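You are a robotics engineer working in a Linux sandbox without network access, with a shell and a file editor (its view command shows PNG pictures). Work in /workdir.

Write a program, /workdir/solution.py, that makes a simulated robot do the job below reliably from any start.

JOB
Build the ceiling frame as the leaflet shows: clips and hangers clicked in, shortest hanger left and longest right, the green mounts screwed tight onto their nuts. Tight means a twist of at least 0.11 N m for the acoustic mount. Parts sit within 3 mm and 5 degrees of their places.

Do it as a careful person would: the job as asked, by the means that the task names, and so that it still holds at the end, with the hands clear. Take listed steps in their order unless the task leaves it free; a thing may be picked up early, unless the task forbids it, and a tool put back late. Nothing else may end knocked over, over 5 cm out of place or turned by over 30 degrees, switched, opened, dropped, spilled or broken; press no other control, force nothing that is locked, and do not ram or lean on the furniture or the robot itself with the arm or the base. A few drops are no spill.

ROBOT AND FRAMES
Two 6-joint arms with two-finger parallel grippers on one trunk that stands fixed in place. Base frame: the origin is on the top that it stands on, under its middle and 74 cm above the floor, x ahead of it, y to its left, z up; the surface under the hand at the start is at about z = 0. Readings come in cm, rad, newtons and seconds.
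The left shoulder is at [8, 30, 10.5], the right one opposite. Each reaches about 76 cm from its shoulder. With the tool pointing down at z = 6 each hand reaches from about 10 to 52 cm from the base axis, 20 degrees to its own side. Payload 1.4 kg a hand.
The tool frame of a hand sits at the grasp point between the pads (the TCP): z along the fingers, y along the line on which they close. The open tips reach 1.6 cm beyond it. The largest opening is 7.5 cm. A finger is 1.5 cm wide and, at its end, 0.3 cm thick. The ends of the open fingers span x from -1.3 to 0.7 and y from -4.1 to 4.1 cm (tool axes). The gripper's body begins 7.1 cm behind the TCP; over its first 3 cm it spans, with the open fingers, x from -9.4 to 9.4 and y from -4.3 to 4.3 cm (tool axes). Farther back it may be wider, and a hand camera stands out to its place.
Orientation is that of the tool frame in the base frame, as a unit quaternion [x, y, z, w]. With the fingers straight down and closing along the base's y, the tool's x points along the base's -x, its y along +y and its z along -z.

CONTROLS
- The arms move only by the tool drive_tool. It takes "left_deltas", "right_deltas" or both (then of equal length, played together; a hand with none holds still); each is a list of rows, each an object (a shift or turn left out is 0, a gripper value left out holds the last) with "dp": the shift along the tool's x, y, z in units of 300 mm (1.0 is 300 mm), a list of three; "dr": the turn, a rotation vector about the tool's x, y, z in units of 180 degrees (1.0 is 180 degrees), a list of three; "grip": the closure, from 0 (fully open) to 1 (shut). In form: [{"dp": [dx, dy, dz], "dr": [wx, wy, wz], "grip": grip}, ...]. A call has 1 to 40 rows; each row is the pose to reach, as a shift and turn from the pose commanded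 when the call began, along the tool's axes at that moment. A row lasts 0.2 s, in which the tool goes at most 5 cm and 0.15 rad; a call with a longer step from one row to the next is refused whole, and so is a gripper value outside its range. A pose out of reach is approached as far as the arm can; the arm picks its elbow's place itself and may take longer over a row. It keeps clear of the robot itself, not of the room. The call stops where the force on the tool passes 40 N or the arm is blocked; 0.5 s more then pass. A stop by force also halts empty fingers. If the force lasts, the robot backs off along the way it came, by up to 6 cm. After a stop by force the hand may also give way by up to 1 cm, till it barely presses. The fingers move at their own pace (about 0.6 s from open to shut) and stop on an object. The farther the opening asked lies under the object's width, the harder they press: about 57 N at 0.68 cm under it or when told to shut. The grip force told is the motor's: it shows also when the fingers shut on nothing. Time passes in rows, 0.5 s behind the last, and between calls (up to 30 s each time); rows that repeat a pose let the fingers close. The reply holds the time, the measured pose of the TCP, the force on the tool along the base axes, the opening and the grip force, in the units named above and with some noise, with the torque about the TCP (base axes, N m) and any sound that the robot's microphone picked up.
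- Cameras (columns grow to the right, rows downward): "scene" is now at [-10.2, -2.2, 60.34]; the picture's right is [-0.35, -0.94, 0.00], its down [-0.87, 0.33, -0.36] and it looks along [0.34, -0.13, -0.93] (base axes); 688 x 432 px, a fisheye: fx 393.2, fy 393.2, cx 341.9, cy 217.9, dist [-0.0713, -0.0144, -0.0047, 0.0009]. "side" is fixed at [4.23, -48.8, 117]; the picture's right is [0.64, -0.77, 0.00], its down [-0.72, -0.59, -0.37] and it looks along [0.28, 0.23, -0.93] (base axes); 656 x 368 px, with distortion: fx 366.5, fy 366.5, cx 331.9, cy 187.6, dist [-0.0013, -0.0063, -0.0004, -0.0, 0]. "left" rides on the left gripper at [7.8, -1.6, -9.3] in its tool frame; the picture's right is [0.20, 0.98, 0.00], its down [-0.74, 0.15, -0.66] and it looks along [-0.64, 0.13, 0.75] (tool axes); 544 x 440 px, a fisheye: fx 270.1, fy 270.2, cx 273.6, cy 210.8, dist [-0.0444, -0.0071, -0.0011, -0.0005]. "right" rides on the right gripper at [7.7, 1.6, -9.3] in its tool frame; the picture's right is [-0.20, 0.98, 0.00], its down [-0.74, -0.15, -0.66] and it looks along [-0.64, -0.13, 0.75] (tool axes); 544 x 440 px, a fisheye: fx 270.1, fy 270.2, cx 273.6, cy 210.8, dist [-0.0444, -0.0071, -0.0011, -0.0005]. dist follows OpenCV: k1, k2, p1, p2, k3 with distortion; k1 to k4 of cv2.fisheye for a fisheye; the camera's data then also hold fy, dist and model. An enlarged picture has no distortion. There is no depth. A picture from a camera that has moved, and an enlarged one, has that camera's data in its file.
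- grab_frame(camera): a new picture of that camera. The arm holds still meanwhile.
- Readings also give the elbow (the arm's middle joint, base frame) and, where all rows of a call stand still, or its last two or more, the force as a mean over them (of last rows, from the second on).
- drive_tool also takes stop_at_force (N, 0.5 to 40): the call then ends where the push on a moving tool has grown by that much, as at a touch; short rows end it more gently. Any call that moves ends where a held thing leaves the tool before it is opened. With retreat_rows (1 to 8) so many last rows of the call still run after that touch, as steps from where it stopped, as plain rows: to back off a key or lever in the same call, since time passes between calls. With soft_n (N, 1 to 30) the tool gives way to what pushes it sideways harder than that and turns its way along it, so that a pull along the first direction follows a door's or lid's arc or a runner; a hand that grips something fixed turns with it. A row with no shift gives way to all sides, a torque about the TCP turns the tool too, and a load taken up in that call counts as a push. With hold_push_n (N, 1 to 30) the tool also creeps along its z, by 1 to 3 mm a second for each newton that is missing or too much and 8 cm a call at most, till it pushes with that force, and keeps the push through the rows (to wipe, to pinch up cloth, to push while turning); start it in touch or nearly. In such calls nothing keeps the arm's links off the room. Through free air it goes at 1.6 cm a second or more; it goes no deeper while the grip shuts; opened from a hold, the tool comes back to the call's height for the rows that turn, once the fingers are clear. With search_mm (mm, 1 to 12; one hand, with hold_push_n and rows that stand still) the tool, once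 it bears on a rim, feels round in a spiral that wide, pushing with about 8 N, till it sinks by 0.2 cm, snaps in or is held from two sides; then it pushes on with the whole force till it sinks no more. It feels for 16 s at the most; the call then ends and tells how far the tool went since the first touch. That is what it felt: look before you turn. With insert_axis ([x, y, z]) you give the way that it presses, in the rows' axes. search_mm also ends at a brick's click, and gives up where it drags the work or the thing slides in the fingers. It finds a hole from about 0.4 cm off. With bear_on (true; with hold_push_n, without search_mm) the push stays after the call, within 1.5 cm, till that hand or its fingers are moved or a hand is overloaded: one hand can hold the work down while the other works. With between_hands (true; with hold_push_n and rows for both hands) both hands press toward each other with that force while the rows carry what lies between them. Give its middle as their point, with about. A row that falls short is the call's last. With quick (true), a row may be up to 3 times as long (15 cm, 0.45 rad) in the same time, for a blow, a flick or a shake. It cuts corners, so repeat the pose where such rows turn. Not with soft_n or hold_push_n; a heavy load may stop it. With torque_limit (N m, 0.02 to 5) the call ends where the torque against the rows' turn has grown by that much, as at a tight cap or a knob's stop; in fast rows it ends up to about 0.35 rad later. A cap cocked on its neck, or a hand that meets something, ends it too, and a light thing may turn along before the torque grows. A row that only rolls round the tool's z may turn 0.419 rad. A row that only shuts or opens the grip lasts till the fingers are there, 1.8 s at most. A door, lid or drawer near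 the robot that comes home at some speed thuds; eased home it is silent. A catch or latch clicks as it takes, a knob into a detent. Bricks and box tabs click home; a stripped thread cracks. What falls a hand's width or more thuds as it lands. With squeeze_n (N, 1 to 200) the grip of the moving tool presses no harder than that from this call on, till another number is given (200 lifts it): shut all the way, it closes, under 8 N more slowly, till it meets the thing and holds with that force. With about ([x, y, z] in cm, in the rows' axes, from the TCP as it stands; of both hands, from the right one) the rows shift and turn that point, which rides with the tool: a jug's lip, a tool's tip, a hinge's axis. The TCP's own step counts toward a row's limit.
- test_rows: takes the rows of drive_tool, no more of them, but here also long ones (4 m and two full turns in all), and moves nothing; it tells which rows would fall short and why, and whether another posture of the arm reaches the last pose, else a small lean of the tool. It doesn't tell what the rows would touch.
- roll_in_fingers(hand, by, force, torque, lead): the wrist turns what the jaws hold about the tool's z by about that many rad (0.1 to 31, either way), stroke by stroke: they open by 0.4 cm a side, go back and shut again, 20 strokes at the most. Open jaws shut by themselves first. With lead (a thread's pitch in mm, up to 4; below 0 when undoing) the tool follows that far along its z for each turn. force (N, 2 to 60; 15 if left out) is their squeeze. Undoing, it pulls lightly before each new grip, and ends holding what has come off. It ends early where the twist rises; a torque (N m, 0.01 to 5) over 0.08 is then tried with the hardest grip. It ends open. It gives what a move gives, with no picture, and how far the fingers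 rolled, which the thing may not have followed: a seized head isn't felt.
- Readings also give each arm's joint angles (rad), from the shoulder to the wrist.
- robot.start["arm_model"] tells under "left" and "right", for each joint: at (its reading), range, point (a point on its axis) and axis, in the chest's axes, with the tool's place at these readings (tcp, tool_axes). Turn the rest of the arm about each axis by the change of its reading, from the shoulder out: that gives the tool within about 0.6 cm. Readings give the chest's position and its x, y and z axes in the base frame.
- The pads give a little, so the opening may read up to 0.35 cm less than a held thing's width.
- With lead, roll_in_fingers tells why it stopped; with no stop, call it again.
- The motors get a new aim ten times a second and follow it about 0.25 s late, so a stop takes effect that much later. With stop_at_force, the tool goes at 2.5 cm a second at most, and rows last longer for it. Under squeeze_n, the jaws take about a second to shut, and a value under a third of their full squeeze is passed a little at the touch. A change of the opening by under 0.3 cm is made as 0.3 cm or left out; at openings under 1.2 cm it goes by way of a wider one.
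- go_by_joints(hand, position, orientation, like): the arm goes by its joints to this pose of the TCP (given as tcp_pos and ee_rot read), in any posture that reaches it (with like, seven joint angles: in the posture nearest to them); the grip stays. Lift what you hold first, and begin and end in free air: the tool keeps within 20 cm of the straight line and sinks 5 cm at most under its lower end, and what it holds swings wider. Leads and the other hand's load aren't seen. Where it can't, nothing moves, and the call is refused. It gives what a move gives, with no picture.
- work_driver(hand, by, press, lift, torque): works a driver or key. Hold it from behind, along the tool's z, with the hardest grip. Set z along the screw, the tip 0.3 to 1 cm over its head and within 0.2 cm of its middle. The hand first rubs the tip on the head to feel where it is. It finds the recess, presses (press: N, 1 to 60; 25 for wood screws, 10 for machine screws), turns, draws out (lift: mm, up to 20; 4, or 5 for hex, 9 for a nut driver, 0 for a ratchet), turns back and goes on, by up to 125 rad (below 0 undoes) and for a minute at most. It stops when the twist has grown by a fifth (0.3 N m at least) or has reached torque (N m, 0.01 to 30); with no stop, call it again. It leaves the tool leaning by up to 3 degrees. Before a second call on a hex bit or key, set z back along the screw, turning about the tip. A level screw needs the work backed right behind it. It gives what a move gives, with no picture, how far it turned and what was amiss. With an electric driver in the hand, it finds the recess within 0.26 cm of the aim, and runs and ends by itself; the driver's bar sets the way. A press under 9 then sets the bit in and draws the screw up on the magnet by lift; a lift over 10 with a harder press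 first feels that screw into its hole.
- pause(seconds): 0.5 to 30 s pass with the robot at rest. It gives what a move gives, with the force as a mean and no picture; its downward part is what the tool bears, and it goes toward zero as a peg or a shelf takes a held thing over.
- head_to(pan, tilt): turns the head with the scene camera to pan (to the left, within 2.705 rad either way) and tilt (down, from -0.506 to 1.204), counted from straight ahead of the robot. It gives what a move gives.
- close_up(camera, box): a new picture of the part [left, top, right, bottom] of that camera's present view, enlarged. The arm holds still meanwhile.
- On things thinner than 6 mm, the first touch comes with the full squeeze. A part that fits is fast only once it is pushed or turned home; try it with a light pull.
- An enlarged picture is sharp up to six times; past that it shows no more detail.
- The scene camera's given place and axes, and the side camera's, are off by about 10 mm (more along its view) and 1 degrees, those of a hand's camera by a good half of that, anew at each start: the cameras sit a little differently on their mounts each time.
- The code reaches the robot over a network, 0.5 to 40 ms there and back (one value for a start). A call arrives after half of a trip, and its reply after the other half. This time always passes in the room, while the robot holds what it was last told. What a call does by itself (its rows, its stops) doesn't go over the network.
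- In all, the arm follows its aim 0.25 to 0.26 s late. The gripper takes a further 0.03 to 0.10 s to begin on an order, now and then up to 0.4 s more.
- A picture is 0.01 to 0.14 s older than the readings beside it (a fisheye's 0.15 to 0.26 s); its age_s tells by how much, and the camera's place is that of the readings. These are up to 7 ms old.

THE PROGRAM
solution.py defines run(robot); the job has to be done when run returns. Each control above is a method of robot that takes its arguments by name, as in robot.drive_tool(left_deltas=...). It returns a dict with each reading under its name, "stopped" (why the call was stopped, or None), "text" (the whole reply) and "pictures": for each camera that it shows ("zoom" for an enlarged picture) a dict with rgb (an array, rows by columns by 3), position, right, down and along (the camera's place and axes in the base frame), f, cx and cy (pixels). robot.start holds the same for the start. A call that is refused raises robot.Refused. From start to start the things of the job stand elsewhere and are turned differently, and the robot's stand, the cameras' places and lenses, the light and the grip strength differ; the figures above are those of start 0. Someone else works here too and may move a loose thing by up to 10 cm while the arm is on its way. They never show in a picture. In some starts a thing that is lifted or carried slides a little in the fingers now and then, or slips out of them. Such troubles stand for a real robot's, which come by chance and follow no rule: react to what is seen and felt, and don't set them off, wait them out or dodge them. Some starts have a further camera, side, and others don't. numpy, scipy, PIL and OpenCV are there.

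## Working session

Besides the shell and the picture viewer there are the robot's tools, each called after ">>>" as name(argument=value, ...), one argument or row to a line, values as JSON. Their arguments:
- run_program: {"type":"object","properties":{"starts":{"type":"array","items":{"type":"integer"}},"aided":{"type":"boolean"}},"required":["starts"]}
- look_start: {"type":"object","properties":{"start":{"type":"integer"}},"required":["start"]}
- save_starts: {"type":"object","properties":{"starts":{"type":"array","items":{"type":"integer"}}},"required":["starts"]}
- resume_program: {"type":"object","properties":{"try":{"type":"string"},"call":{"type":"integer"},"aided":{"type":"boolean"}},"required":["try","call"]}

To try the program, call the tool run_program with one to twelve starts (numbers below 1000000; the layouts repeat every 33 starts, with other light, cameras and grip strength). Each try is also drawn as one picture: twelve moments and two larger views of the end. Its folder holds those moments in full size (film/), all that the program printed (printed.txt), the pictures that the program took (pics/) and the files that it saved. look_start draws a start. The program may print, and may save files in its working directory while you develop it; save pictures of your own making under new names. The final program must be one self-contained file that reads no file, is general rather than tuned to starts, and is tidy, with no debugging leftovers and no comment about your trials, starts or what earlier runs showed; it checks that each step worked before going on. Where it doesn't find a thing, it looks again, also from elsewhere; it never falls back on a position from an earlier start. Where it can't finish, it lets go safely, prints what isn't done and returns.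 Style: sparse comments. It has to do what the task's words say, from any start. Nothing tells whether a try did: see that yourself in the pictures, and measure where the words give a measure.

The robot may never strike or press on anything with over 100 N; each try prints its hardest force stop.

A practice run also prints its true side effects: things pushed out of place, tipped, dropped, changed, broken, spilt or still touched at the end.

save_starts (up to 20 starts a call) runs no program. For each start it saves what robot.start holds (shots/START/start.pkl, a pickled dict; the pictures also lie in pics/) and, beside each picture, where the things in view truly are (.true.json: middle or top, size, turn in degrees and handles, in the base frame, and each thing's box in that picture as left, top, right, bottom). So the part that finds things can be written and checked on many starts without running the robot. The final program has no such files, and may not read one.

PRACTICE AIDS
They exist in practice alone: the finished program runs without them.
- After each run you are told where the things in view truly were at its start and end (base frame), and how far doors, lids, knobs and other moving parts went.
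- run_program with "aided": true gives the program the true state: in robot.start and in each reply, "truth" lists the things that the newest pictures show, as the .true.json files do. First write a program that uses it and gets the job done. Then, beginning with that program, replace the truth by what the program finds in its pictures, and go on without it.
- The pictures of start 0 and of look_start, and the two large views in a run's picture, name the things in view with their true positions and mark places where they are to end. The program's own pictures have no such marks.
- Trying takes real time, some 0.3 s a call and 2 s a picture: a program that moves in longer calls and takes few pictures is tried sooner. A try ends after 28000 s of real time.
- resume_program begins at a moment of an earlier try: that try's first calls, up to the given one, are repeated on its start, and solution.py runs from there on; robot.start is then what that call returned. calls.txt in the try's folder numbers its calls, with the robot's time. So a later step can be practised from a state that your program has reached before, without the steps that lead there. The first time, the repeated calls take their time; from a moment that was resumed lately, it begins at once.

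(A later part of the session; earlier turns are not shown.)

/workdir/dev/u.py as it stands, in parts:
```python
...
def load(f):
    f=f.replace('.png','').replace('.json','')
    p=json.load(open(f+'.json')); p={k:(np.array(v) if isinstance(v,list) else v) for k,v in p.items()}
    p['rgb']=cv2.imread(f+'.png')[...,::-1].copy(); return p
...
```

```bash
cd /workdir && cat src/70_job.py src/80_skills.py exp/t2.py
```

```text
# ---------------------------------------------------------------- finding things and getting about

class Worker:
    def __init__(self, robot):
        self.link = Link(robot)
        self.head = Head(self.link)
        self.arms = [Arm(self.link, name) for name in ('left', 'right')]
        self.table = Table()
        self.random = np.random.default_rng(0)

    def other(self, arm):
        return self.arms[self.arms[0] is arm]

    def travel(self, arm, goal, opening=None):
        obstacles = self.table.obstacles(arm=self.other(arm))
        widest = max(arm.read('grip_width'), opening or 0)
        for _ in range(3):
            reply = arm.follow(route(arm, goal, obstacles, widest, self.random), opening=opening)
            if reply['stopped']:
                raise Trouble(f'the {arm.name} arm was stopped: {reply["stopped"]}')
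            if gap(arm.read_tool(), chain(arm.base, goal)[-1])[0] < 2.0:
                return
        raise Trouble(f'the {arm.name} arm falls short')

    def tucked(self, arm):
        """Folded up over the table, in line with the head's sight where parts may lie beyond."""
        outward = self.table.jig is not None and arm.side * self.table.jig[1, 3] > -12
        return np.array([(1.0 if outward else 0.3) * arm.side, -0.3, 1.8, 1.3, 0, 0])

    def park(self, arm):
        if np.abs(arm.q() - self.tucked(arm)).max() > 0.1:
            self.travel(arm, self.tucked(arm))

    def arm_bodies(self):
        return [(arm.silhouette(), np.eye(4)) for arm in self.arms]

    def find_jig(self):
        table = self.table
        for arm in self.arms:
            arm.follow([arm.q(), self.tucked(arm)])
        for y in (0, 25, -25, 45, -45):
            look = self.head.look_at(36, y, 200)
            for spot in Scan(look.view, look.camera, (10, 65, y - 55, y + 55)).best(JIG, np.arange(-30, 31, 2) * DEG, 2):
                fit = look.find(JIG, spot, spread((1.5, 1.5, 0.02), (0.05, 0.05, 2)), self.arm_bodies(), 3)
                if fit.score > 0.45 and fit.count > 400:
                    table.jig = flat(*fit.world[:2, 3], heading(fit.world))
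                    look.learn(fit, table.jig, FIXED)
                    look = self.head.look_at(table.jig[0, 3] + 25, table.jig[1, 3], 200)
                    self.learn_from_jig(look, self.arm_bodies())
                    behind = table.jig @ shift(17.2) @ turn('y', 32 * DEG)
                    table.leaflet = look.find(LEAFLET, behind, spread((0.5, 2, 0.5), 1.5), self.arm_bodies(), 4).world
                    return
        raise Trouble('the jig is not to be seen')

    def learn_from_jig(self, look, bodies=(), searches=1):
        fit = look.find(self.table.frame, self.table.jig, FIXED, bodies, searches)
        good = fit.score > 0.36 and fit.count > 150 and fit.surprise < 8
        if good:
            look.learn(fit, self.table.jig, FIXED)
        return fit if good else None

    def viewpoints(self, arm, aim, near, far):
        """Joint angles from which the hand camera sees aim past the fingers, the steepest view first."""
        yaw, out, aside, roll = self.random.uniform((-15, -50, -30, -115), (15, 15, 30, 115), (1500, 4)).T * DEG
        bearing = np.arctan2(*(aim - arm.base[:3, 3])[1::-1])
        tools = turn('z', bearing + yaw) @ turn('y', out) @ turn('x', aside) @ turn('z', roll) @ DOWN
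        cameras = tools @ arm.mount @ turn('x', 10 * DEG)
        tools[:, :3, 3] = aim - cameras[:, :3, 2] * self.random.uniform(near, far, (1500, 1)) - cameras[:, :3, 3]
        q = arm.solve(tools)
        good = (room_in_joints(q) > 0.12) & (q[:, 2] > 0.4) & (tools[:, 2, 3] > 8) & (cameras[:, 2, 2] < -0.5)
        q = q[good][np.argsort(cameras[good, 2, 2])]
        return q[clearance(arm, q, self.table.obstacles(arm=self.other(arm)), 7.5) > 4] if len(q) else q

    def view(self, aim, near=20, far=30, arm=None):
        """Takes a hand to where its camera looks at aim; returns the arm, or None if neither gets there."""
        for arm in [arm] if arm else sorted(self.arms, key=lambda arm: -arm.side * aim[1]):
            self.park(self.other(arm))
            q = self.viewpoints(arm, aim, near, far)[:20]
            if len(q):
                self.calibrate(arm)
                self.travel(arm, q[np.abs(q - arm.q()).sum(1).argmin()], 7.5)
                return arm

    def calibrate(self, arm):
        """Finds the hand camera's place from the fingers, and the arm's errors from views of the jig."""
        if arm.ready:
            return
        near = np.clip(apply(inv(self.table.jig), [arm.base[:3, 3]]), (0, -7, 2), (0, 7, 2))
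        q = self.viewpoints(arm, apply(self.table.jig, near)[0], 24, 40)
        apart = np.abs(q - np.median(q, 0)).sum(1)
        apart, views, eyes = apart.max() - apart + 9, 0, []
        for _ in range(10):
            goal = q[apart.argmax()]
            apart = np.minimum(apart, np.abs(q - goal).sum(1))
            self.travel(arm, goal, 6.0)
            if eyes is not None:
                eyes = None if arm.find_fingers(eyes) else eyes
            look = arm.look(apply(self.table.jig, JIG.starts))
            views += self.learn_from_jig(look, searches=4 if views < 3 else 2) is not None
            if views >= 5 and eyes is None:
                arm.ready = True
                return
        raise Trouble(f'the {arm.name} hand camera does not find its bearings')

    def missing(self):
        """The kinds of which fewer parts are known than the frame needs."""
        needed = [kind for step in STEPS for kind, _ in step]
        known = [part.kind for part in self.table.loose + self.table.fitted]
        return [kind for kind in dict.fromkeys(needed)
                if sum(k in kind.family for k in known) < sum(k in kind.family for k in needed)]

    def search(self, look, closer, every_way, around=None):
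        """Adds the missing parts that a picture shows and a closer one confirms."""
        table, by_head = self.table, closer == self.head.zoom
        arms = self.arm_bodies() if by_head else []
        for part in spot_parts(look, table, self.missing(), arms + [(table.frame, table.jig)], every_way, around):
            if part.kind in self.missing() and not any(overlap(part, known) for known in table.loose):
                near = closer(part.middle() + (part.corners() - part.middle()) * 1.3)
                if recognise(near, part, arms + table.bodies()) and not any(overlap(part, p) for p in table.loose):
                    part.vague = by_head
                    table.loose.append(part)
        return not self.missing()

    def confirm(self):
        """Looks with the hand cameras at what the head alone has seen, and forgets what is not there."""
        table = self.table
        while vague := [part for part in table.loose if part.vague]:
            first = max(vague, key=lambda part: part.middle()[1])
            first.vague = False
            arm = self.view(first.middle())
            for part in vague if arm else ():
                if part is first or arm.has_in_view(part):
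                    look = arm.look(part.corners(), 50)
                    if part is first or look.shows(part.kind.shape, part.pose, table.bodies(but=part)) > 0.8:
                        if not recognise(look, part, table.bodies(but=part), 0.6):
                            table.loose.remove(part)
                        part.vague = False

    def search_by_hand(self, spots):
        for spot in spots:
            aim = np.r_[spot[:2], 1.0]
            arm = self.view(aim, 24, 34)
            if arm and self.search(arm.look([aim], 200), lambda points: arm.look(points, 50), True, aim):
                return True

    def search_by_head(self, tiles, every_way):
        for tile in tiles:
            look = self.head.look_at(*tile)
            if len(self.head.calibration.poses) < 6:
                self.learn_from_jig(look, self.arm_bodies())
            if self.search(look, self.head.zoom, every_way):
                return True

    def survey(self, near=None):
        """Looks over the table, from the place near outward, till no part is missing."""
        x, y = self.table.jig[:2, 3]
        tiles = [(x - 8, y)] + [(u, y + v) for v in (22, 48, -22, -48) for u in (18, 50)]
        spots = [(u, y + v * s) for s in SIDES for v in (56, 42, 27) for u in (14, 32, 50)]
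        spots += [(x - 21, y + 10), (x - 21, y - 10)]
        if near is not None:
            if self.search_by_hand([near]):
                return
            tiles = [near[:2]] + sorted(tiles, key=lambda tile: np.linalg.norm(tile - near[:2]))
            spots.sort(key=lambda spot: np.linalg.norm(spot - near[:2]))
        for arm in self.arms:
            self.park(arm)
        self.search_by_head(tiles, near is not None)
        self.confirm()
        if self.missing():
            self.search_by_hand(spots)
# ---------------------------------------------------------------- handling

GRIPPED = spread((0.25, 0.06, 0.25), (1.5, 3, 1.5))


class Builder(Worker):
    def sight(self, arm, part):
        """Finds a loose part with the hand camera; returns its pose as the arm has to aim at it."""
        look = arm.look(part.corners(), 70)
        fit = recognise(look, part, self.table.bodies(but=part), 0.6 if part.vague else 0.4)
        if not fit:
            self.table.loose.remove(part)
            self.lost = part.middle()
            raise Trouble(f'the {part.kind.name} is not where it was')
        part.vague = False
        return look.seen(fit)

    def look_at_held(self, arm, points=()):
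        """Measures how the part sits in the fingers, in a picture that also takes in points."""
        part = arm.held
        look = arm.look(np.vstack([part.corners(arm.tool() @ part.in_hand), *points]), 70)
        fit = look.view.locate(part.kind.shape, inv(arm.eye()) @ part.in_hand,
                               moved(GRIPPED, inv(part.in_hand)), look.riders, 2)
        if fit.score < 0.33:
            raise Trouble(f'the {part.kind.name} is not seen in the fingers')
        part.in_hand = arm.eye() @ fit.pose
        look.riders.append((part.kind.shape, fit.pose, 0.1))
        return look

    def pick(self, hop):
        arm, part = hop.arm, hop.part
        grasp, width = part.kind.grasps[hop.grasp], part.kind.widths[hop.grasp]
        self.park(self.other(arm))
        self.calibrate(arm)
        self.travel(arm, arm.solve(shift(z=HOVER) @ part.pose @ grasp), open_for(width))
        seen = self.sight(arm, part)
        arm.reach(shift(z=2.0) @ seen @ grasp, within=0.3)
        seen = self.sight(arm, part)
        if not arm.reach(seen @ grasp, step=0.7, within=0.15):
            raise Trouble(f'the fingers do not get to the {part.kind.name}')
        tool = arm.tool()
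        if abs(arm.grip(0) - width + 0.15) > 0.35:
            raise Trouble(f'the fingers have missed the {part.kind.name}')
        part.in_hand, arm.held = inv(tool) @ seen, part
        part.in_hand[1, 3] = inv(grasp)[1, 3]
        self.look_at_held(arm)
        arm.reach(shift(z=HOVER) @ tool, within=1.0)

    def aim(self, arm, place):
        """The tool pose, as the arm has to aim, that has the held part at its place in the jig."""
        part = arm.held
        look = self.look_at_held(arm, [part.corners(self.table.jig @ place)])
        fit = look.find(self.table.frame, self.table.jig, FIXED, (), 2)
        if fit.score < 0.3 and fit.count > 60:
            raise Trouble('the jig is not seen from the hand')
        look.learn(fit, self.table.jig, FIXED)
        return look.seen(fit) @ place @ inv(part.in_hand)

    def line_up(self, arm, place):
        """Brings the held part to just over its place; returns the tool pose that has it home."""
        part, entry = arm.held, arm.held.kind.entry
        self.travel(arm, arm.solve(shift(z=entry + 2) @ self.table.jig @ place @ inv(part.in_hand)))
        goal = self.aim(arm, place)
        for _ in range(3):
            arm.reach(shift(z=entry + 0.5) @ goal, step=0.7, within=0.07)
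            goal = self.aim(arm, place)
            error = untwist(arm.tool() @ arm.held.in_hand @ inv(goal @ arm.held.in_hand))
            off = (arm.tool() @ arm.held.in_hand - goal @ arm.held.in_hand)[:3, 3]
            log('LINEUP', off, error[3:] / DEG)
            if np.hypot(*off[:2]) < 0.15:
                break
        return goal

    def let_go(self, arm, width):
        part, arm.held = arm.held, None
        part.pose, part.in_hand = arm.tool() @ part.in_hand, None
        arm.grip(width + 0.9)
        arm.reach(shift(z=HOVER) @ arm.tool(), within=1.0)

    def inspect(self, arm, part, place):
        """Where a part lies, measured from its place in the jig."""
        look = arm.look(part.corners(self.table.jig @ place), 90)
        look.riders.append((part.kind.shape, inv(look.camera) @ self.table.jig @ place, 0.1))
        frame = look.find(self.table.frame, self.table.jig, FIXED, (), 2)
        fit = look.view.locate(part.kind.shape, frame.pose @ place, spread(0.2, 1.5),
                               look.riders[:-1] + [(self.table.frame, frame.pose, 0)], 2)
        log('INSPECT', part.kind.name, '%.2f %.2f' % (frame.score, fit.score), deg(untwist(inv(frame.pose @ place) @ fit.pose)))

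    def lay_channel(self, hop, place):
        arm = hop.arm
        goal = self.line_up(arm, place)
        arm.reach(shift(z=0.15) @ goal, step=0.4, within=0.2)
        self.let_go(arm, 4.7)
        self.inspect(arm, hop.part, place)

    def put_down(self, hop):
        arm, part = hop.arm, hop.part
        rest, pose = hop.target
        self.travel(arm, arm.solve(shift(z=HOVER) @ pose @ inv(part.in_hand)))
        self.look_at_held(arm)
        goal = pose @ inv(part.in_hand)
        arm.reach(shift(z=1) @ goal, within=0.5)
        arm.go(shift(z=-1.2) @ goal, step=0.25, stop_at_force=5)
        log('DOWN', (arm.tool() - goal)[:3, 3])
        self.let_go(arm, part.kind.widths[hop.grasp] + 1)
        part.rest, part.vague = rest, True
        part.lay(part.pose)

    def press_home(self, arm):
        """Pushes harder and harder till the held part snaps in."""
        q, force, snapped = arm.q(), 0, False
        while not snapped and force < 42:
            reply = arm.push(q, force, force + 6)
            force, snapped = force + 6, 'snap' in reply['text']
            if reply['stopped']:
                return snapped
        arm.push(q, force, 0)
        return snapped

    def hook_in(self, arm, goal):
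        """Tilts the clip, lays its lower leg against the short channel and rights it over the other side."""
        way = [(0.35, 3.6, 6), (0.35, 3.5, 12), (0.35, 3.0, 12), (0.35, 2.6, 12), (0.35, 2.35, 12), (0, 2.35, 12),
               (-0.3, 2.35, 12), (-0.6, 2.35, 12), (-0.6, 2.35, 12), (-0.6, 2.25, 8), (-0.6, 2.1, 4),
               (-0.6, 1.9, 0), (-0.5, 1.5, 0), (-0.2, 1.1, 0), (0, 0.7, 0), (0, 0.4, 0)]
        clip = arm.held.in_hand
        ways = [np.array([goal @ clip @ shift(s * (2.45 + out), 0, up) @ turn('y', s * tilt * DEG)
                          @ shift(-2.45 * s) @ inv(clip) for out, up, tilt in way]) for s in SIDES]
        arm.trace(max(ways, key=lambda tools: room_in_joints(arm.solve(tools)).min()), stop_at_force=8)

    def click_in(self, hop, place):
        arm = hop.arm
        goal = self.line_up(arm, place)
        if hop.part.kind is CLIP:
            self.hook_in(arm, goal)
        arm.go(shift(z=-0.2) @ goal, step=0.3, stop_at_force=8)
        log('SEATED', (arm.tool() - goal)[:3, 3])
        log('SNAP', self.press_home(arm), (arm.tool() - goal)[:3, 3])
        self.let_go(arm, hop.part.kind.widths[hop.grasp])
        self.inspect(arm, hop.part, place)
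def run(robot):
    try:
        w,_=restore(robot,'019_start2',274); t=w.table
        for step in STEPS[:7]:
            places=[p for _,p in step if not any(f.place is p for f in t.fitted)]; kind=step[0][0]
            while places:
                hop=min(filter(None,(plan(t,w.arms,p,places,w.random) for p in t.loose if p.kind is kind)),key=lambda h:h.cost)
                arm=hop.arm; T=hop.target[1]@kind.grasps[hop.grasp]; log('HOP',kind.name,arm.name,hop.part.middle(),T[:3,3],'lean %.0f'%(np.arccos(-T[2,2])/DEG),hop.place is not None)
                try: w.pick(hop)
                except Trouble as e:
                    if not w.missing(): raise
                    w.survey(w.lost); continue
                place=inv(t.jig)@hop.target[1]
                if hop.place is None: w.put_down(hop)
                elif kind is MOUNT:
                    goal=w.line_up(arm,place); w.link('pause',seconds=0.5); checkpoint(w,goal=goal,hop=hop,place=place); return
                else:
                    w.click_in(hop,place); t.fit_in(hop.part,hop.place); places=[p for p in places if p is not hop.place]
                w.link('pause',seconds=0.5); checkpoint(w)
    except Exception: traceback.print_exc(file=sys.stdout)
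    finally: dump()
```

```bash
cd /workdir && cat dev/debug.py dev/sim.py dev/t_plan.py dev/fits.py dev/lg.sh dev/env.py dev/build.py; cat src/20_vision.py
```

```text
# ---- development hooks (never part of the final program)
import pickle, sys, time, traceback
np.set_printoptions(precision=2, suppress=True, linewidth=200)
LOG = open('log.txt', 'w'); FITS = []; META = {}; STATE = {'n': 0, 'clock': 0, 'truth': None}
def log(*a):
    print('%4d %6.1f' % (STATE['n'], STATE['clock']), *a, file=LOG); LOG.flush()
def deg(x): return np.r_[x[:3], x[3:] / DEG]
def name_of(shape):
    for k in [LONG, SHORT, CLIP, MOUNT] + HANGERS:
        if k.shape is shape: return k.name
    return 'leaflet' if shape is LEAFLET else 'frame' if len(shape.solids) > 30 else 'other%d' % len(shape.solids)
_call = Link.__call__
def call(self, name, **k):
    STATE['n'] += 1
    r = _call(self, name, **k); STATE['clock'] = r.get('clock', STATE['clock'])
    if 'truth' in r: STATE['truth'] = r['truth']
    if name not in ('close_up', 'head_to'):
        h = k.get('hand') or ('left' if 'left_deltas' in k else 'right'); opts = {a: b for a, b in k.items() if 'deltas' not in a}
        extra = [l for l in r['text'].split('\n') if l.strip() and not l.startswith(('clock', 'left_', 'right_', 'chest', 'head', 'truth')) and 'joints allow' not in l]
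        log(' .', name[:5], h[0], len(k.get(h + '_deltas', ())), opts or '', np.array(r[h + '_tcp_pos']), 'F', np.array(r[h + '_wrist_force']), 'M', np.array(r[h + '_wrist_torque']), 'w', r[h + '_grip_width'], r[h + '_finger_force'], ' | '.join(extra)[:400])
    return r
Link.__call__ = call
_picture = Link.picture
def picture(self, camera, *a, **k):
    v = _picture(self, camera, *a, **k); v.n = STATE['n']; v.cam = camera
    cv2.imwrite('p%d.jpg' % v.n, v.rgb[..., ::-1], [1, 97]); META[v.n] = (v.f, v.centre, v.given); return v
Link.picture = picture
_locate = View.locate
def locate(self, shape, prior, cov, cover=(), searches=2):
    f = _locate(self, shape, prior, cov, cover, searches); who = sys._getframe(2).f_code.co_name
    if who != 'spot_parts':
        log(' fit', self.cam, 'pic', self.n, name_of(shape), 's %.2f n %d sur %.1f' % (f.score, f.count, f.surprise), deg(untwist(inv(prior) @ f.pose)))
        FITS.append((self.n, name_of(shape), f.score, self.outline(shape, f.pose, cover, 3)[1].astype('f2'), prior, cov, f.pose, f.information, [(c[0].solids if len(c[0].solids) < 30 else len(c[0].solids), c[1], c[2]) for c in cover] if self.cam != 'scene' else None))
    return f
View.locate = locate
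def traced(cls, *names):
    for n in names:
        def wrap(fn, n=n):
            def g(self, *a, **k):
                log('>', n, *[getattr(x, 'name', None) or getattr(getattr(x, 'kind', None), 'name', '') for x in a])
                try: return fn(self, *a, **k)
                except Trouble as e: log('! trouble in', n, e); raise
            return g
        if hasattr(cls, n): setattr(cls, n, wrap(getattr(cls, n)))
traced(Worker, 'find_jig', 'survey', 'confirm', 'search_by_hand', 'search_by_head')
def dump(w=None):
    pickle.dump(FITS, open('fits.pkl', 'wb')); pickle.dump(META, open('meta.pkl', 'wb'))

traced(Builder, 'pick', 'sight', 'line_up', 'let_go', 'lay_channel', 'put_down', 'click_in', 'screw_on')
KINDS = [LONG, SHORT, CLIP, MOUNT] + HANGERS
def shared(w):
    return [w.link, JIG] + KINDS + [r for k in KINDS for r in k.rests] + [p for s in STEPS for _, p in s] + [w.head.calibration.model] + w.arms + [Part, Table, Shape, Hop]
def checkpoint(w, **more):
    S = shared(w)
    class P(pickle.Pickler):
        def persistent_id(self, o): return next((i for i, x in enumerate(S) if x is o), None)
    cal = lambda c: {k: v for k, v in c.__dict__.items() if k != 'model'}
    with open('cp_%d.pkl' % STATE['n'], 'wb') as f:
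        P(f).dump(dict(table=w.table, head=cal(w.head.calibration), arms=[({k: v for k, v in a.__dict__.items() if k != 'calibration'}, cal(a.calibration)) for a in w.arms], more=more, lenses={k: {**v, 'rgb': v['rgb'].shape} for k, v in w.link.start['pictures'].items()}))
    log('CHECKPOINT', STATE['n'])
def restore(robot, folder, n):
    class R:
        start = pickle.load(open('/workdir/shots/0/start.pkl', 'rb')); Refused = robot.Refused
    w = Builder(R); S = shared(w)
    class U(pickle.Unpickler):
        def persistent_load(self, i): return S[i]
    d = U(open('/workdir/runs/%s/cp_%d.pkl' % (folder, n), 'rb')).load()
    w.table = d['table']; w.head.calibration.__dict__.update(d['head'])
    for a, (own, cal) in zip(w.arms, d['arms']): a.__dict__.update(own); a.calibration.__dict__.update(cal)
    w.link.robot = robot; w.link.start = {'pictures': {k: {**v, 'rgb': np.zeros(v['rgb']) if isinstance(v['rgb'], tuple) else v['rgb']} for k, v in d['lenses'].items()}}; STATE['n'] = n
    w.link('pause', seconds=0.5)
    return w, d['more']
def truth_of(name):
    return [(t['centre'], t.get('yaw'), t.get('tilt')) for t in STATE['truth'] or [] if name in t['name']]
exec(open('/workdir/dev/env.py').read())
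class FakeRobot:
    class Refused(Exception): pass
    def __init__(self,s): self.start=pickle.load(open(f'/workdir/shots/{s}/start.pkl','rb'))
NAMES={'long channel':LONG,'short channel':SHORT,'saddle clip':CLIP,'acoustic mount':MOUNT,**{k.name:k for k in HANGERS}}
def part_of(t):
    k=NAMES[t['name']]; rest=k.rests[0]
    return Part(k,rest,flat(*t['centre'][:2],t['yaw']*DEG)@rest)
def world(s):
    w=Worker(FakeRobot(s)); B=pickle.load(open('/workdir/out/boards.pkl','rb'))[s]
    w.table.jig=flat(36 if B[0,3]>32.5 else 30,B[1,3],heading(B)); w.table.leaflet=w.table.jig@shift(17.2)@turn('y',32*DEG)
    w.table.loose=[part_of(t) for t in json.load(open(f'/workdir/shots/{s}/pics/000_scene.true.json'))['things']]
    for p in w.table.loose: p.vague=False
    for a in w.arms: a.ready=True
    return w
def resume(folder,n):
    import os; os.chdir('/tmp'); g=globals()
    if 'restore' not in g: exec(open('/workdir/dev/debug.py').read(),g)
    class R(FakeRobot):
        def pause(self,seconds): return {**self.start,'text':'','stopped':None}
    return restore(R(0),folder,n)
exec(open('/workdir/dev/sim.py').read())
for s in map(int,sys.argv[1:]):
    w=world(s); t=w.table; t0=time.time(); out=[]
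    for step in STEPS:
        places=[p for _,p in step]; kind=step[0][0]
        while places:
            cands=[p for p in t.loose if p.kind is kind]
            if not cands: break
            hops=[h for h in (plan(t,w.arms,p,places,w.random,0) for p in cands) if h] or [h for h in (plan(t,w.arms,p,places,w.random) for p in cands) if h]
            if not hops:
                p=cands[0]; m=p.middle()[:2]; d=m-[6,30*np.sign(m[1])]
                out.append('FAIL(%s r%.0f rel%.0f)'%(kind.name,np.linalg.norm(d),((heading(p.pose@inv(p.rest))-np.arctan2(d[1],d[0]))/DEG+180)%360-180)); t.fit_in(p,places.pop(0)); continue
            h=min(hops,key=lambda h:h.cost); seq=''
            for _ in range(6):
                T=h.pose@h.grasp.pose
                seq+='%s%d'%(h.arm.name[0].upper(),np.arccos(-T[2,2])/DEG+.5)
                if h.place is not None: break
                h.part.rest,h.part.pose=h.rest,h.pose; h=plan(t,w.arms,h.part,places,w.random)
                if h is None: break
            if h is None or h.place is None: out.append('LOST '+kind.name+seq); t.fit_in(cands[0],places.pop(0)); continue
            out.append(seq); t.fit_in(h.part,h.place); places=[p for p in places if p is not h.place]
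        out.append('|')
    print(s,int(t.jig[1,3]),' '.join(out),'%.0fs'%(time.time()-t0),flush=True)
exec(open('/workdir/dev/env.py').read())
d=sys.argv[1]; F=pickle.load(open(d+'/fits.pkl','rb')); sc=float(sys.argv[2]); ims=[]
def picfile(n):
    import os
    if os.path.exists(d+'/p%d.jpg'%n): return d+'/p%d.jpg'%n
    calls=[int(l.split()[0]) for l in open(d+'/calls.txt') if 'close_up' in l]
    return sorted(glob.glob(d+'/pics/*zoom.png'))[calls.index(n)]
for a in sys.argv[3:]:
    n=int(a.split(':')[0]); im=cv2.imread(picfile(n))[...,::-1].copy(); im=np.clip((im/255.)**.75*255,0,255).astype('u1'); best={}
    for f in F:
        if f[0]==n and (':' not in a or a.split(':')[1] in f[1]) and f[2]>=best.get(f[1],(0,0,-1))[2]: best[f[1]]=f
    im=cv2.resize(im,None,fx=sc,fy=sc,interpolation=cv2.INTER_AREA if sc<1 else cv2.INTER_CUBIC)
    for i,f in enumerate(best.values()):
        col=[(0,255,0),(255,0,255),(0,255,255),(255,0,0)][i%4]; u=((f[3].astype(float)+.5)*sc).astype(int); im[u[:,1].clip(0,len(im)-1),u[:,0].clip(0,len(im)-1)]=col
        cv2.putText(im,'%s %.2f'%(f[1],f[2]),(3,30+14*i),0,.45,col,1)
    cv2.putText(im,str(n),(3,14),0,.45,(255,255,0),1); ims.append(im)
show(ims,min(len(ims),max(1,1650//ims[0].shape[1])))
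#!/bin/bash
# usage: lg.sh [run] [grep -v pattern]
d=${1:-$(ls -d /workdir/runs/* | tail -1)}
grep -v "> park\|> calib\|> sight${2:+\\|$2}" $d/log.txt | cut -c1-${W:-220}
import sys,json,glob,pickle,time; sys.path.insert(0,'/workdir/dev')
for _f in sorted(glob.glob('/workdir/src/*.py')): exec(compile(open(_f).read(),_f,'exec'))
from u import load,pin,save
from mont import mont
np.set_printoptions(precision=2,suppress=True,linewidth=170)
def draw(view,shape,T,cover=(),im=None,sc=1,col=(0,255,0),step=3):
    if im is None: im=cv2.resize(view.rgb,None,fx=sc,fy=sc,interpolation=cv2.INTER_CUBIC)
    _,uv,_=view.outline(shape,T,cover,step)
    for u in (uv+.5)*sc-.5: im[int(round(u[1])),int(round(u[0]))]=col
    return im
def show(ims,cols=3,sc=1,out='/workdir/out/m.png'): mont([np.ascontiguousarray(i[...,::-1]) for i in ims],cols,out,sc)
def deg(x): return np.r_[x[:3],x[3:]/DEG]
import glob,sys
def source(): return '\n\n'.join(open(f).read() for f in sorted(glob.glob('/workdir/src/*.py')))
if __name__=='__main__':
    s=source()
    for f in sys.argv[1:]: s+='\n\n'+open(f).read()
    open('/workdir/solution.py','w').write(s); print(len(s.splitlines()),'lines')
# ---------------------------------------------------------------- vision

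class View:
    """An undistorted picture. Poses here are those of a body in the camera's frame."""

    def __init__(self, picture):
        self.rgb = picture['rgb']
        self.f = picture['f']
        self.centre = np.array([picture['cx'], picture['cy']])
        self.given = camera_pose(picture)
        self.log = cv2.GaussianBlur(np.log(self.rgb.astype('f4') + 25), (0, 0), 0.8)
        self.edges = self.field = None

    def pixels(self, Q):
        return Q[..., :2] / np.maximum(Q[..., 2:], 0.1) * self.f + self.centre

    def inside(self, uv, margin=3):
        return ((uv > margin) & (uv < np.array(self.rgb.shape[1::-1]) - 1 - margin)).all(-1)

    def on_plane(self, camera, uv, z):
        rays = np.c_[(uv - self.centre) / self.f, np.ones(len(uv))] @ camera[:3, :3].T
        return camera[:2, 3] + rays[:, :2] * ((z - camera[2, 3]) / np.minimum(rays[:, 2:], -1e-3))

    def edge_pixels(self):
        """Pixels on edges, and the direction across each."""
        if self.edges is None:
            gx, gy = (cv2.Sobel(self.log, cv2.CV_32F, d, 1 - d) / 4 for d in (1, 0))
            a, b, c = (gx * gx).sum(2), (gy * gy).sum(2), (gx * gy).sum(2)
            angle = 0.5 * np.arctan2(2 * c, a - b)
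            size = 1000 * np.sqrt(0.5 * (a + b + np.hypot(a - b, 2 * c)))
            found = cv2.Canny((size * np.cos(angle)).astype('i2'), (size * np.sin(angle)).astype('i2'),
                              50, 90, L2gradient=True)
            v, u = np.nonzero(found)
            self.edges = np.c_[u, v], angle[v, u]
        return self.edges

    def outline(self, shape, T, cover=(), step=6):
        """The body's visible edge points, their pixels and the picture's direction across them."""
        edge, fraction = shape.edge_points(inv(T)[:3, 3], step / self.f)
        Q = apply(T, shape.at(edge, fraction))
        keep = (Q[:, 2] > 1) & self.inside(self.pixels(Q))
        for other, place, slack in list(cover) + [(shape, T, 0)]:
            back = inv(place)
            keep[keep] = ~other.hides(back[:3, 3], apply(back, Q[keep]), slack)
        edge, fraction = edge[keep], fraction[keep]
        uv = self.pixels(Q[keep])
        along = self.pixels(apply(T, shape.at(edge, fraction + 1e-3))) - uv
        along /= np.linalg.norm(along, axis=1, keepdims=True) + 1e-12
        return shape.at(edge, fraction), uv, along[:, ::-1] * [1, -1]

    def crossings(self, uv, across, reach):
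        """Offsets and weights of the strongest edges along short lines through uv."""
        steps = np.arange(-reach - 2, reach + 3)
        profile = 0
        for side in (-2, 0, 2):
            at = ((uv + side * across[:, ::-1] * [1, -1])[:, None] + steps[:, None] * across[:, None]).astype('f4')
            profile += cv2.remap(self.log, at[..., 0], at[..., 1], cv2.INTER_LINEAR,
                                 borderMode=cv2.BORDER_REPLICATE) / 3
        slope = np.linalg.norm(profile[:, 2:] - profile[:, :-2], axis=2)
        a, b, c = slope[:, :-2], slope[:, 1:-1], slope[:, 2:]
        strength = np.where((b >= a) & (b > c), b, 0)
        offset = steps[2:-2] + 0.5 * (a - c) / np.minimum(a - 2 * b + c, -1e-6)
        best = np.argsort(-strength, 1)[:, :6]
        strength = np.take_along_axis(strength, best, 1)
        return np.take_along_axis(offset, best, 1), (strength / (strength + 0.08)) ** 2

    def fit(self, shape, prior, cov, cover=(), start=None, reach=8):
        """Draws the body's edges onto the picture's, given its likely pose and the spread of that."""
        T = prior if start is None else start
        stiffness = np.linalg.inv(cov)
        for reach in (reach, max(reach // 2, 4), 3):
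            points, uv, across = self.outline(shape, T, cover)
            if len(points) < 12:
                return Fit(prior, np.zeros((6, 6)), 0.0, 0, 0.0)
            offsets, strengths = self.crossings(uv, across, reach)
            for width in np.geomspace(reach / 2, max(reach / 6, 0.8), 6):
                Q = apply(T, points)
                errors = offsets - ((self.pixels(Q) - uv) * across).sum(1)[:, None]
                votes = strengths * np.exp(-0.5 * (errors / width) ** 2)
                total = votes.sum(1)
                weight = total / (total + 0.15) * np.minimum(2 * total, 1)
                error = (votes * errors).sum(1) / (total + 1e-9)
                g = np.c_[across, -(across * Q[:, :2]).sum(1) / Q[:, 2]] * (self.f / Q[:, 2:]) @ T[:3, :3]
                J = np.c_[g, np.cross(points, g)]
                weighted = J.T * weight / max(1.2, width) ** 2
                away = untwist(inv(prior) @ T)
                T = T @ twist(np.linalg.solve(weighted @ J + stiffness, weighted @ error - stiffness @ away))
        return Fit(T, weighted @ J, weight.mean(), len(points), np.sqrt(away @ stiffness @ away))

    def search(self, shape, prior, cov, cover=(), seed=0):
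        """Tries many poses round the likely one and keeps that whose edges lie best."""
        points, _, across = self.outline(shape, prior, cover)
        if len(points) < 12:
            return prior
        if self.field is None:
            uv, angle = self.edge_pixels()
            self.field = edge_distances(uv[:, ::-1], angle, self.rgb.shape[:2])
        random = np.random.default_rng(seed)
        some = random.permutation(len(points))[:200]
        points = points[some].astype('f4')
        sector = sector_of(np.arctan2(across[some, 1], across[some, 0]))
        root = np.linalg.cholesky(cov).T
        tries = random.normal(size=(2000, 6))
        for width, keep, jitter in ((8, 80, .4), (6, 50, .25), (4, 30, .15), (3, 20, .08), (2, 1, 0)):
            uv = self.pixels(apply((prior @ twist(tries @ root)).astype('f4'), points))
            u, v = np.clip(uv + 0.5, 0, np.array(self.rgb.shape[1::-1]) - 1).astype(int).transpose(2, 0, 1)
            score = np.where(self.inside(uv, 0), np.exp(-self.field[sector, v, u] / width), 0.25).mean(1)
            tries = tries[np.argsort(0.002 * (tries ** 2).sum(1) - score)[:keep]]
            tries = np.vstack([tries, np.repeat(tries, 800 // keep, 0)
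                               + jitter * random.normal(size=(800 // keep * keep, 6))])
        return prior @ twist(tries[0] @ root)

    def locate(self, shape, prior, cov, cover=(), searches=2):
        starts = [prior] + [self.search(shape, prior, cov, cover, seed) for seed in range(searches)]
        fits = [self.fit(shape, prior, cov, cover, start) for start in starts]
        return max(fits, key=lambda fit: fit.score - 0.002 * fit.surprise ** 2)


class Fit:
    def __init__(self, pose, information, score, count, surprise):
        self.pose, self.information = pose, information
        self.score, self.count, self.surprise = score, count, surprise


def camera_pose(picture):
    U, _, V = np.linalg.svd(np.stack([picture['right'], picture['down'], picture['along']], 1))
    T = shift(*picture['position'])
    T[:3, :3] = U @ V
    return T


def sector_of(angle):
    return np.round(angle / np.pi * 12).astype(int) % 12


def edge_distances(cells, angle, size):
    """For each of twelve directions, the distance from each cell to an edge that runs so."""
    layers = []
    for k in range(12):
        near = np.abs((angle - k * np.pi / 12 + np.pi / 2) % np.pi - np.pi / 2) < 14 * DEG
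        empty = np.ones(size, 'u1')
        empty[tuple(cells[near].T)] = 0
        layers.append(np.minimum(cv2.distanceTransform(empty, cv2.DIST_L2, 3), 99))
    return np.array(layers)


class Scan:
    """Slides the outlines of bodies, as seen from above, over a picture of the table."""
    CELL = 0.25

    def __init__(self, view, camera, area):
        self.view, self.camera = view, camera
        self.corner = np.array(area[::2], float)
        self.size = ((np.array(area[1::2]) - self.corner) / self.CELL).astype(int)
        self.levels = {}

    def level(self, z):
        if z not in self.levels:
            uv, angle = self.view.edge_pixels()
            at = self.view.on_plane(self.camera, uv, z)
            along = self.view.on_plane(self.camera, uv + np.c_[-np.sin(angle), np.cos(angle)], z) - at
            cells = np.round((at - self.corner) / self.CELL).astype(int)
            keep = ((cells >= 0) & (cells < self.size)).all(1)
            far = edge_distances(cells[keep], np.arctan2(along[keep, 1], along[keep, 0]), self.size)
            near = np.exp(-0.5 * (far * self.CELL / 0.3) ** 2)
            self.levels[z] = near * (1 - 0.5 * np.roll(near, 6, 0))
        return self.levels[z]

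    def best(self, shape, yaws, count):
        """The likeliest poses on the table of a shape that stands over the origin."""
        eye = np.array([0, 0, 300.0])
        edge, fraction = shape.edge_points(eye, shape.radius / 8 / 300)
        points, along = shape.at(edge, fraction), (shape.ends - shape.starts)[edge]
        keep = ~shape.hides(eye, points) & (np.abs(along[:, 2]) < 0.3 * np.linalg.norm(along, axis=1))
        some = np.random.default_rng(0).permutation(np.flatnonzero(keep))[:90]
        points, direction = points[some], np.arctan2(along[some, 1], along[some, 0])
        layers = [self.level(round(z / 0.3) * 0.3) for z in points[:, 2]]
        best, best_yaw = np.zeros(self.size, 'f4'), np.zeros(self.size, 'f4')
        for yaw in yaws:
            total = np.zeros(self.size, 'f4')
            cells = np.round(apply(turn('z', yaw), points)[:, :2] / self.CELL).astype(int)
            for (i, j), layer, sector in zip(cells, layers, sector_of(direction + yaw)):
                total[max(-i, 0):-i if i > 0 else None, max(-j, 0):-j if j > 0 else None] += layer[
                    sector, max(i, 0):i if i < 0 else None, max(j, 0):j if j < 0 else None]
            best_yaw[total > best] = yaw
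            best = np.maximum(best, total)
        peaks = np.argwhere((best >= cv2.dilate(best, np.ones((11, 11)))) & (best > 0.25 * len(points)))
        peaks = sorted(map(tuple, peaks), key=lambda cell: -best[cell])[:count]
        return [flat(*(self.corner + np.array(cell) * self.CELL), best_yaw[cell]) for cell in peaks]
```

View /workdir/start0/pics/000_scene.png

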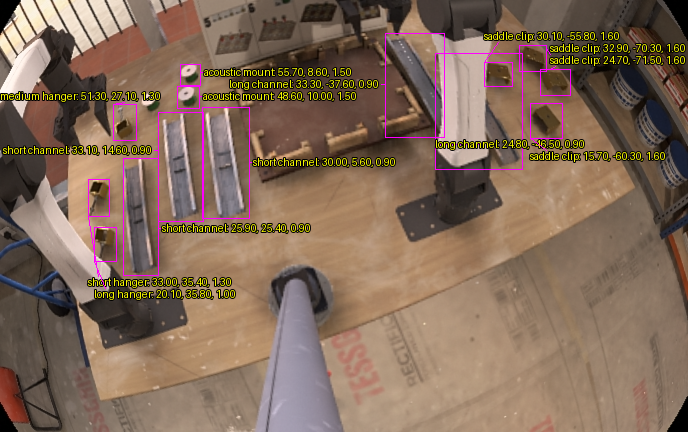

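```bash
cd /workdir && ls runs | tail -5; ls runs/020_start2 | grep -v '^p[0-9]' | head -30; python3 -c "
import json
for t in json.load(open('shots/0/pics/000_scene.true.json'))['things']: print({k:v for k,v in t.items() if k!='box'})
"; ls out | head -50
```

```text
016_start2
017_start2
018_start2
019_start2
020_start2
calls.txt
cp_310.pkl
cp_348.pkl
cp_381.pkl
cp_396.pkl
cp_428.pkl
film
film.png
fits.pkl
log.txt
meta.pkl
pics
printed.txt
solution.py
{'name': 'long channel', 'centre': [33.3, -37.6, 0.9], 'size': [30.0, 4.7, 1.8], 'yaw': 177.0, 'tilt': 0, 'foot_top_z': [0.0, 1.8]}
{'name': 'long channel', 'centre': [24.8, -46.5, 0.9], 'size': [30.0, 4.7, 1.8], 'yaw': -3.0, 'tilt': 0, 'foot_top_z': [0.0, 1.8]}
{'name': 'short channel', 'centre': [30.0, 5.6, 0.9], 'size': [23.0, 4.7, 1.8], 'yaw': -5.0, 'tilt': 0, 'foot_top_z': [0.0, 1.8]}
{'name': 'short channel', 'centre': [33.1, 14.6, 0.9], 'size': [23.0, 4.7, 1.8], 'yaw': -3.0, 'tilt': 0, 'foot_top_z': [0.0, 1.8]}
{'name': 'short channel', 'centre': [25.9, 25.4, 0.9], 'size': [23.0, 4.7, 1.8], 'yaw': -2.0, 'tilt': 0, 'foot_top_z': [0.0, 1.8]}
{'name': 'saddle clip', 'centre': [15.7, -60.3, 1.6], 'size': [5.4, 4.2, 3.1], 'yaw': -174.0, 'tilt': 0, 'foot_top_z': [0.0, 3.1]}
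{'name': 'saddle clip', 'centre': [24.7, -71.5, 1.6], 'size': [5.4, 4.2, 3.1], 'yaw': -103.0, 'tilt': 0, 'foot_top_z': [0.0, 3.1]}
{'name': 'saddle clip', 'centre': [30.1, -55.8, 1.6], 'size': [5.4, 4.2, 3.1], 'yaw': -113.0, 'tilt': 0, 'foot_top_z': [0.0, 3.1]}
{'name': 'saddle clip', 'centre': [32.9, -70.3, 1.6], 'size': [5.4, 4.2, 3.1], 'yaw': 54.0, 'tilt': 0, 'foot_top_z': [0.0, 3.1]}
{'name': 'saddle clip', 'centre': [51.2, -61.1, 1.6], 'size': [5.4, 4.2, 3.1], 'yaw': 5.0, 'tilt': 0, 'foot_top_z': [0.0, 3.1]}
{'name': 'saddle clip', 'centre': [55.6, -70.0, 1.6], 'size': [5.4, 4.2, 3.1], 'yaw': -142.0, 'tilt': 0, 'foot_top_z': [0.0, 3.1]}
{'name': 'short hanger', 'centre': [33.0, 35.4, 1.3], 'size': [2.6, 3.4, 7.5], 'yaw': 150.0, 'tilt': 90, 'foot_top_z': [0.0, 2.6]}
{'name': 'medium hanger', 'centre': [51.3, 27.1, 1.3], 'size': [2.6, 3.4, 9.5], 'yaw': 9.0, 'tilt': 90, 'foot_top_z': [0.0, 2.6]}
{'name': 'long hanger', 'centre': [20.1, 35.8, 1.0], 'size': [2.6, 3.4, 11.5], 'yaw': 151.0, 'tilt': 96, 'foot_top_z': [-0.9, 2.9]}
{'name': 'acoustic mount', 'centre': [55.7, 8.6, 1.5], 'size': [3.8, 3.8, 2.9], 'yaw': -62.0, 'tilt': 0, 'foot_top_z': [0.0, 2.9]}
{'name': 'acoustic mount', 'centre': [48.6, 10.0, 1.5], 'size': [3.8, 3.8, 2.9], 'yaw': -17.0, 'tilt': 0, 'foot_top_z': [0.0, 2.9]}
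b.pkl
b2.pkl
boards.pkl
cal.pkl
m.png
m2.png
```

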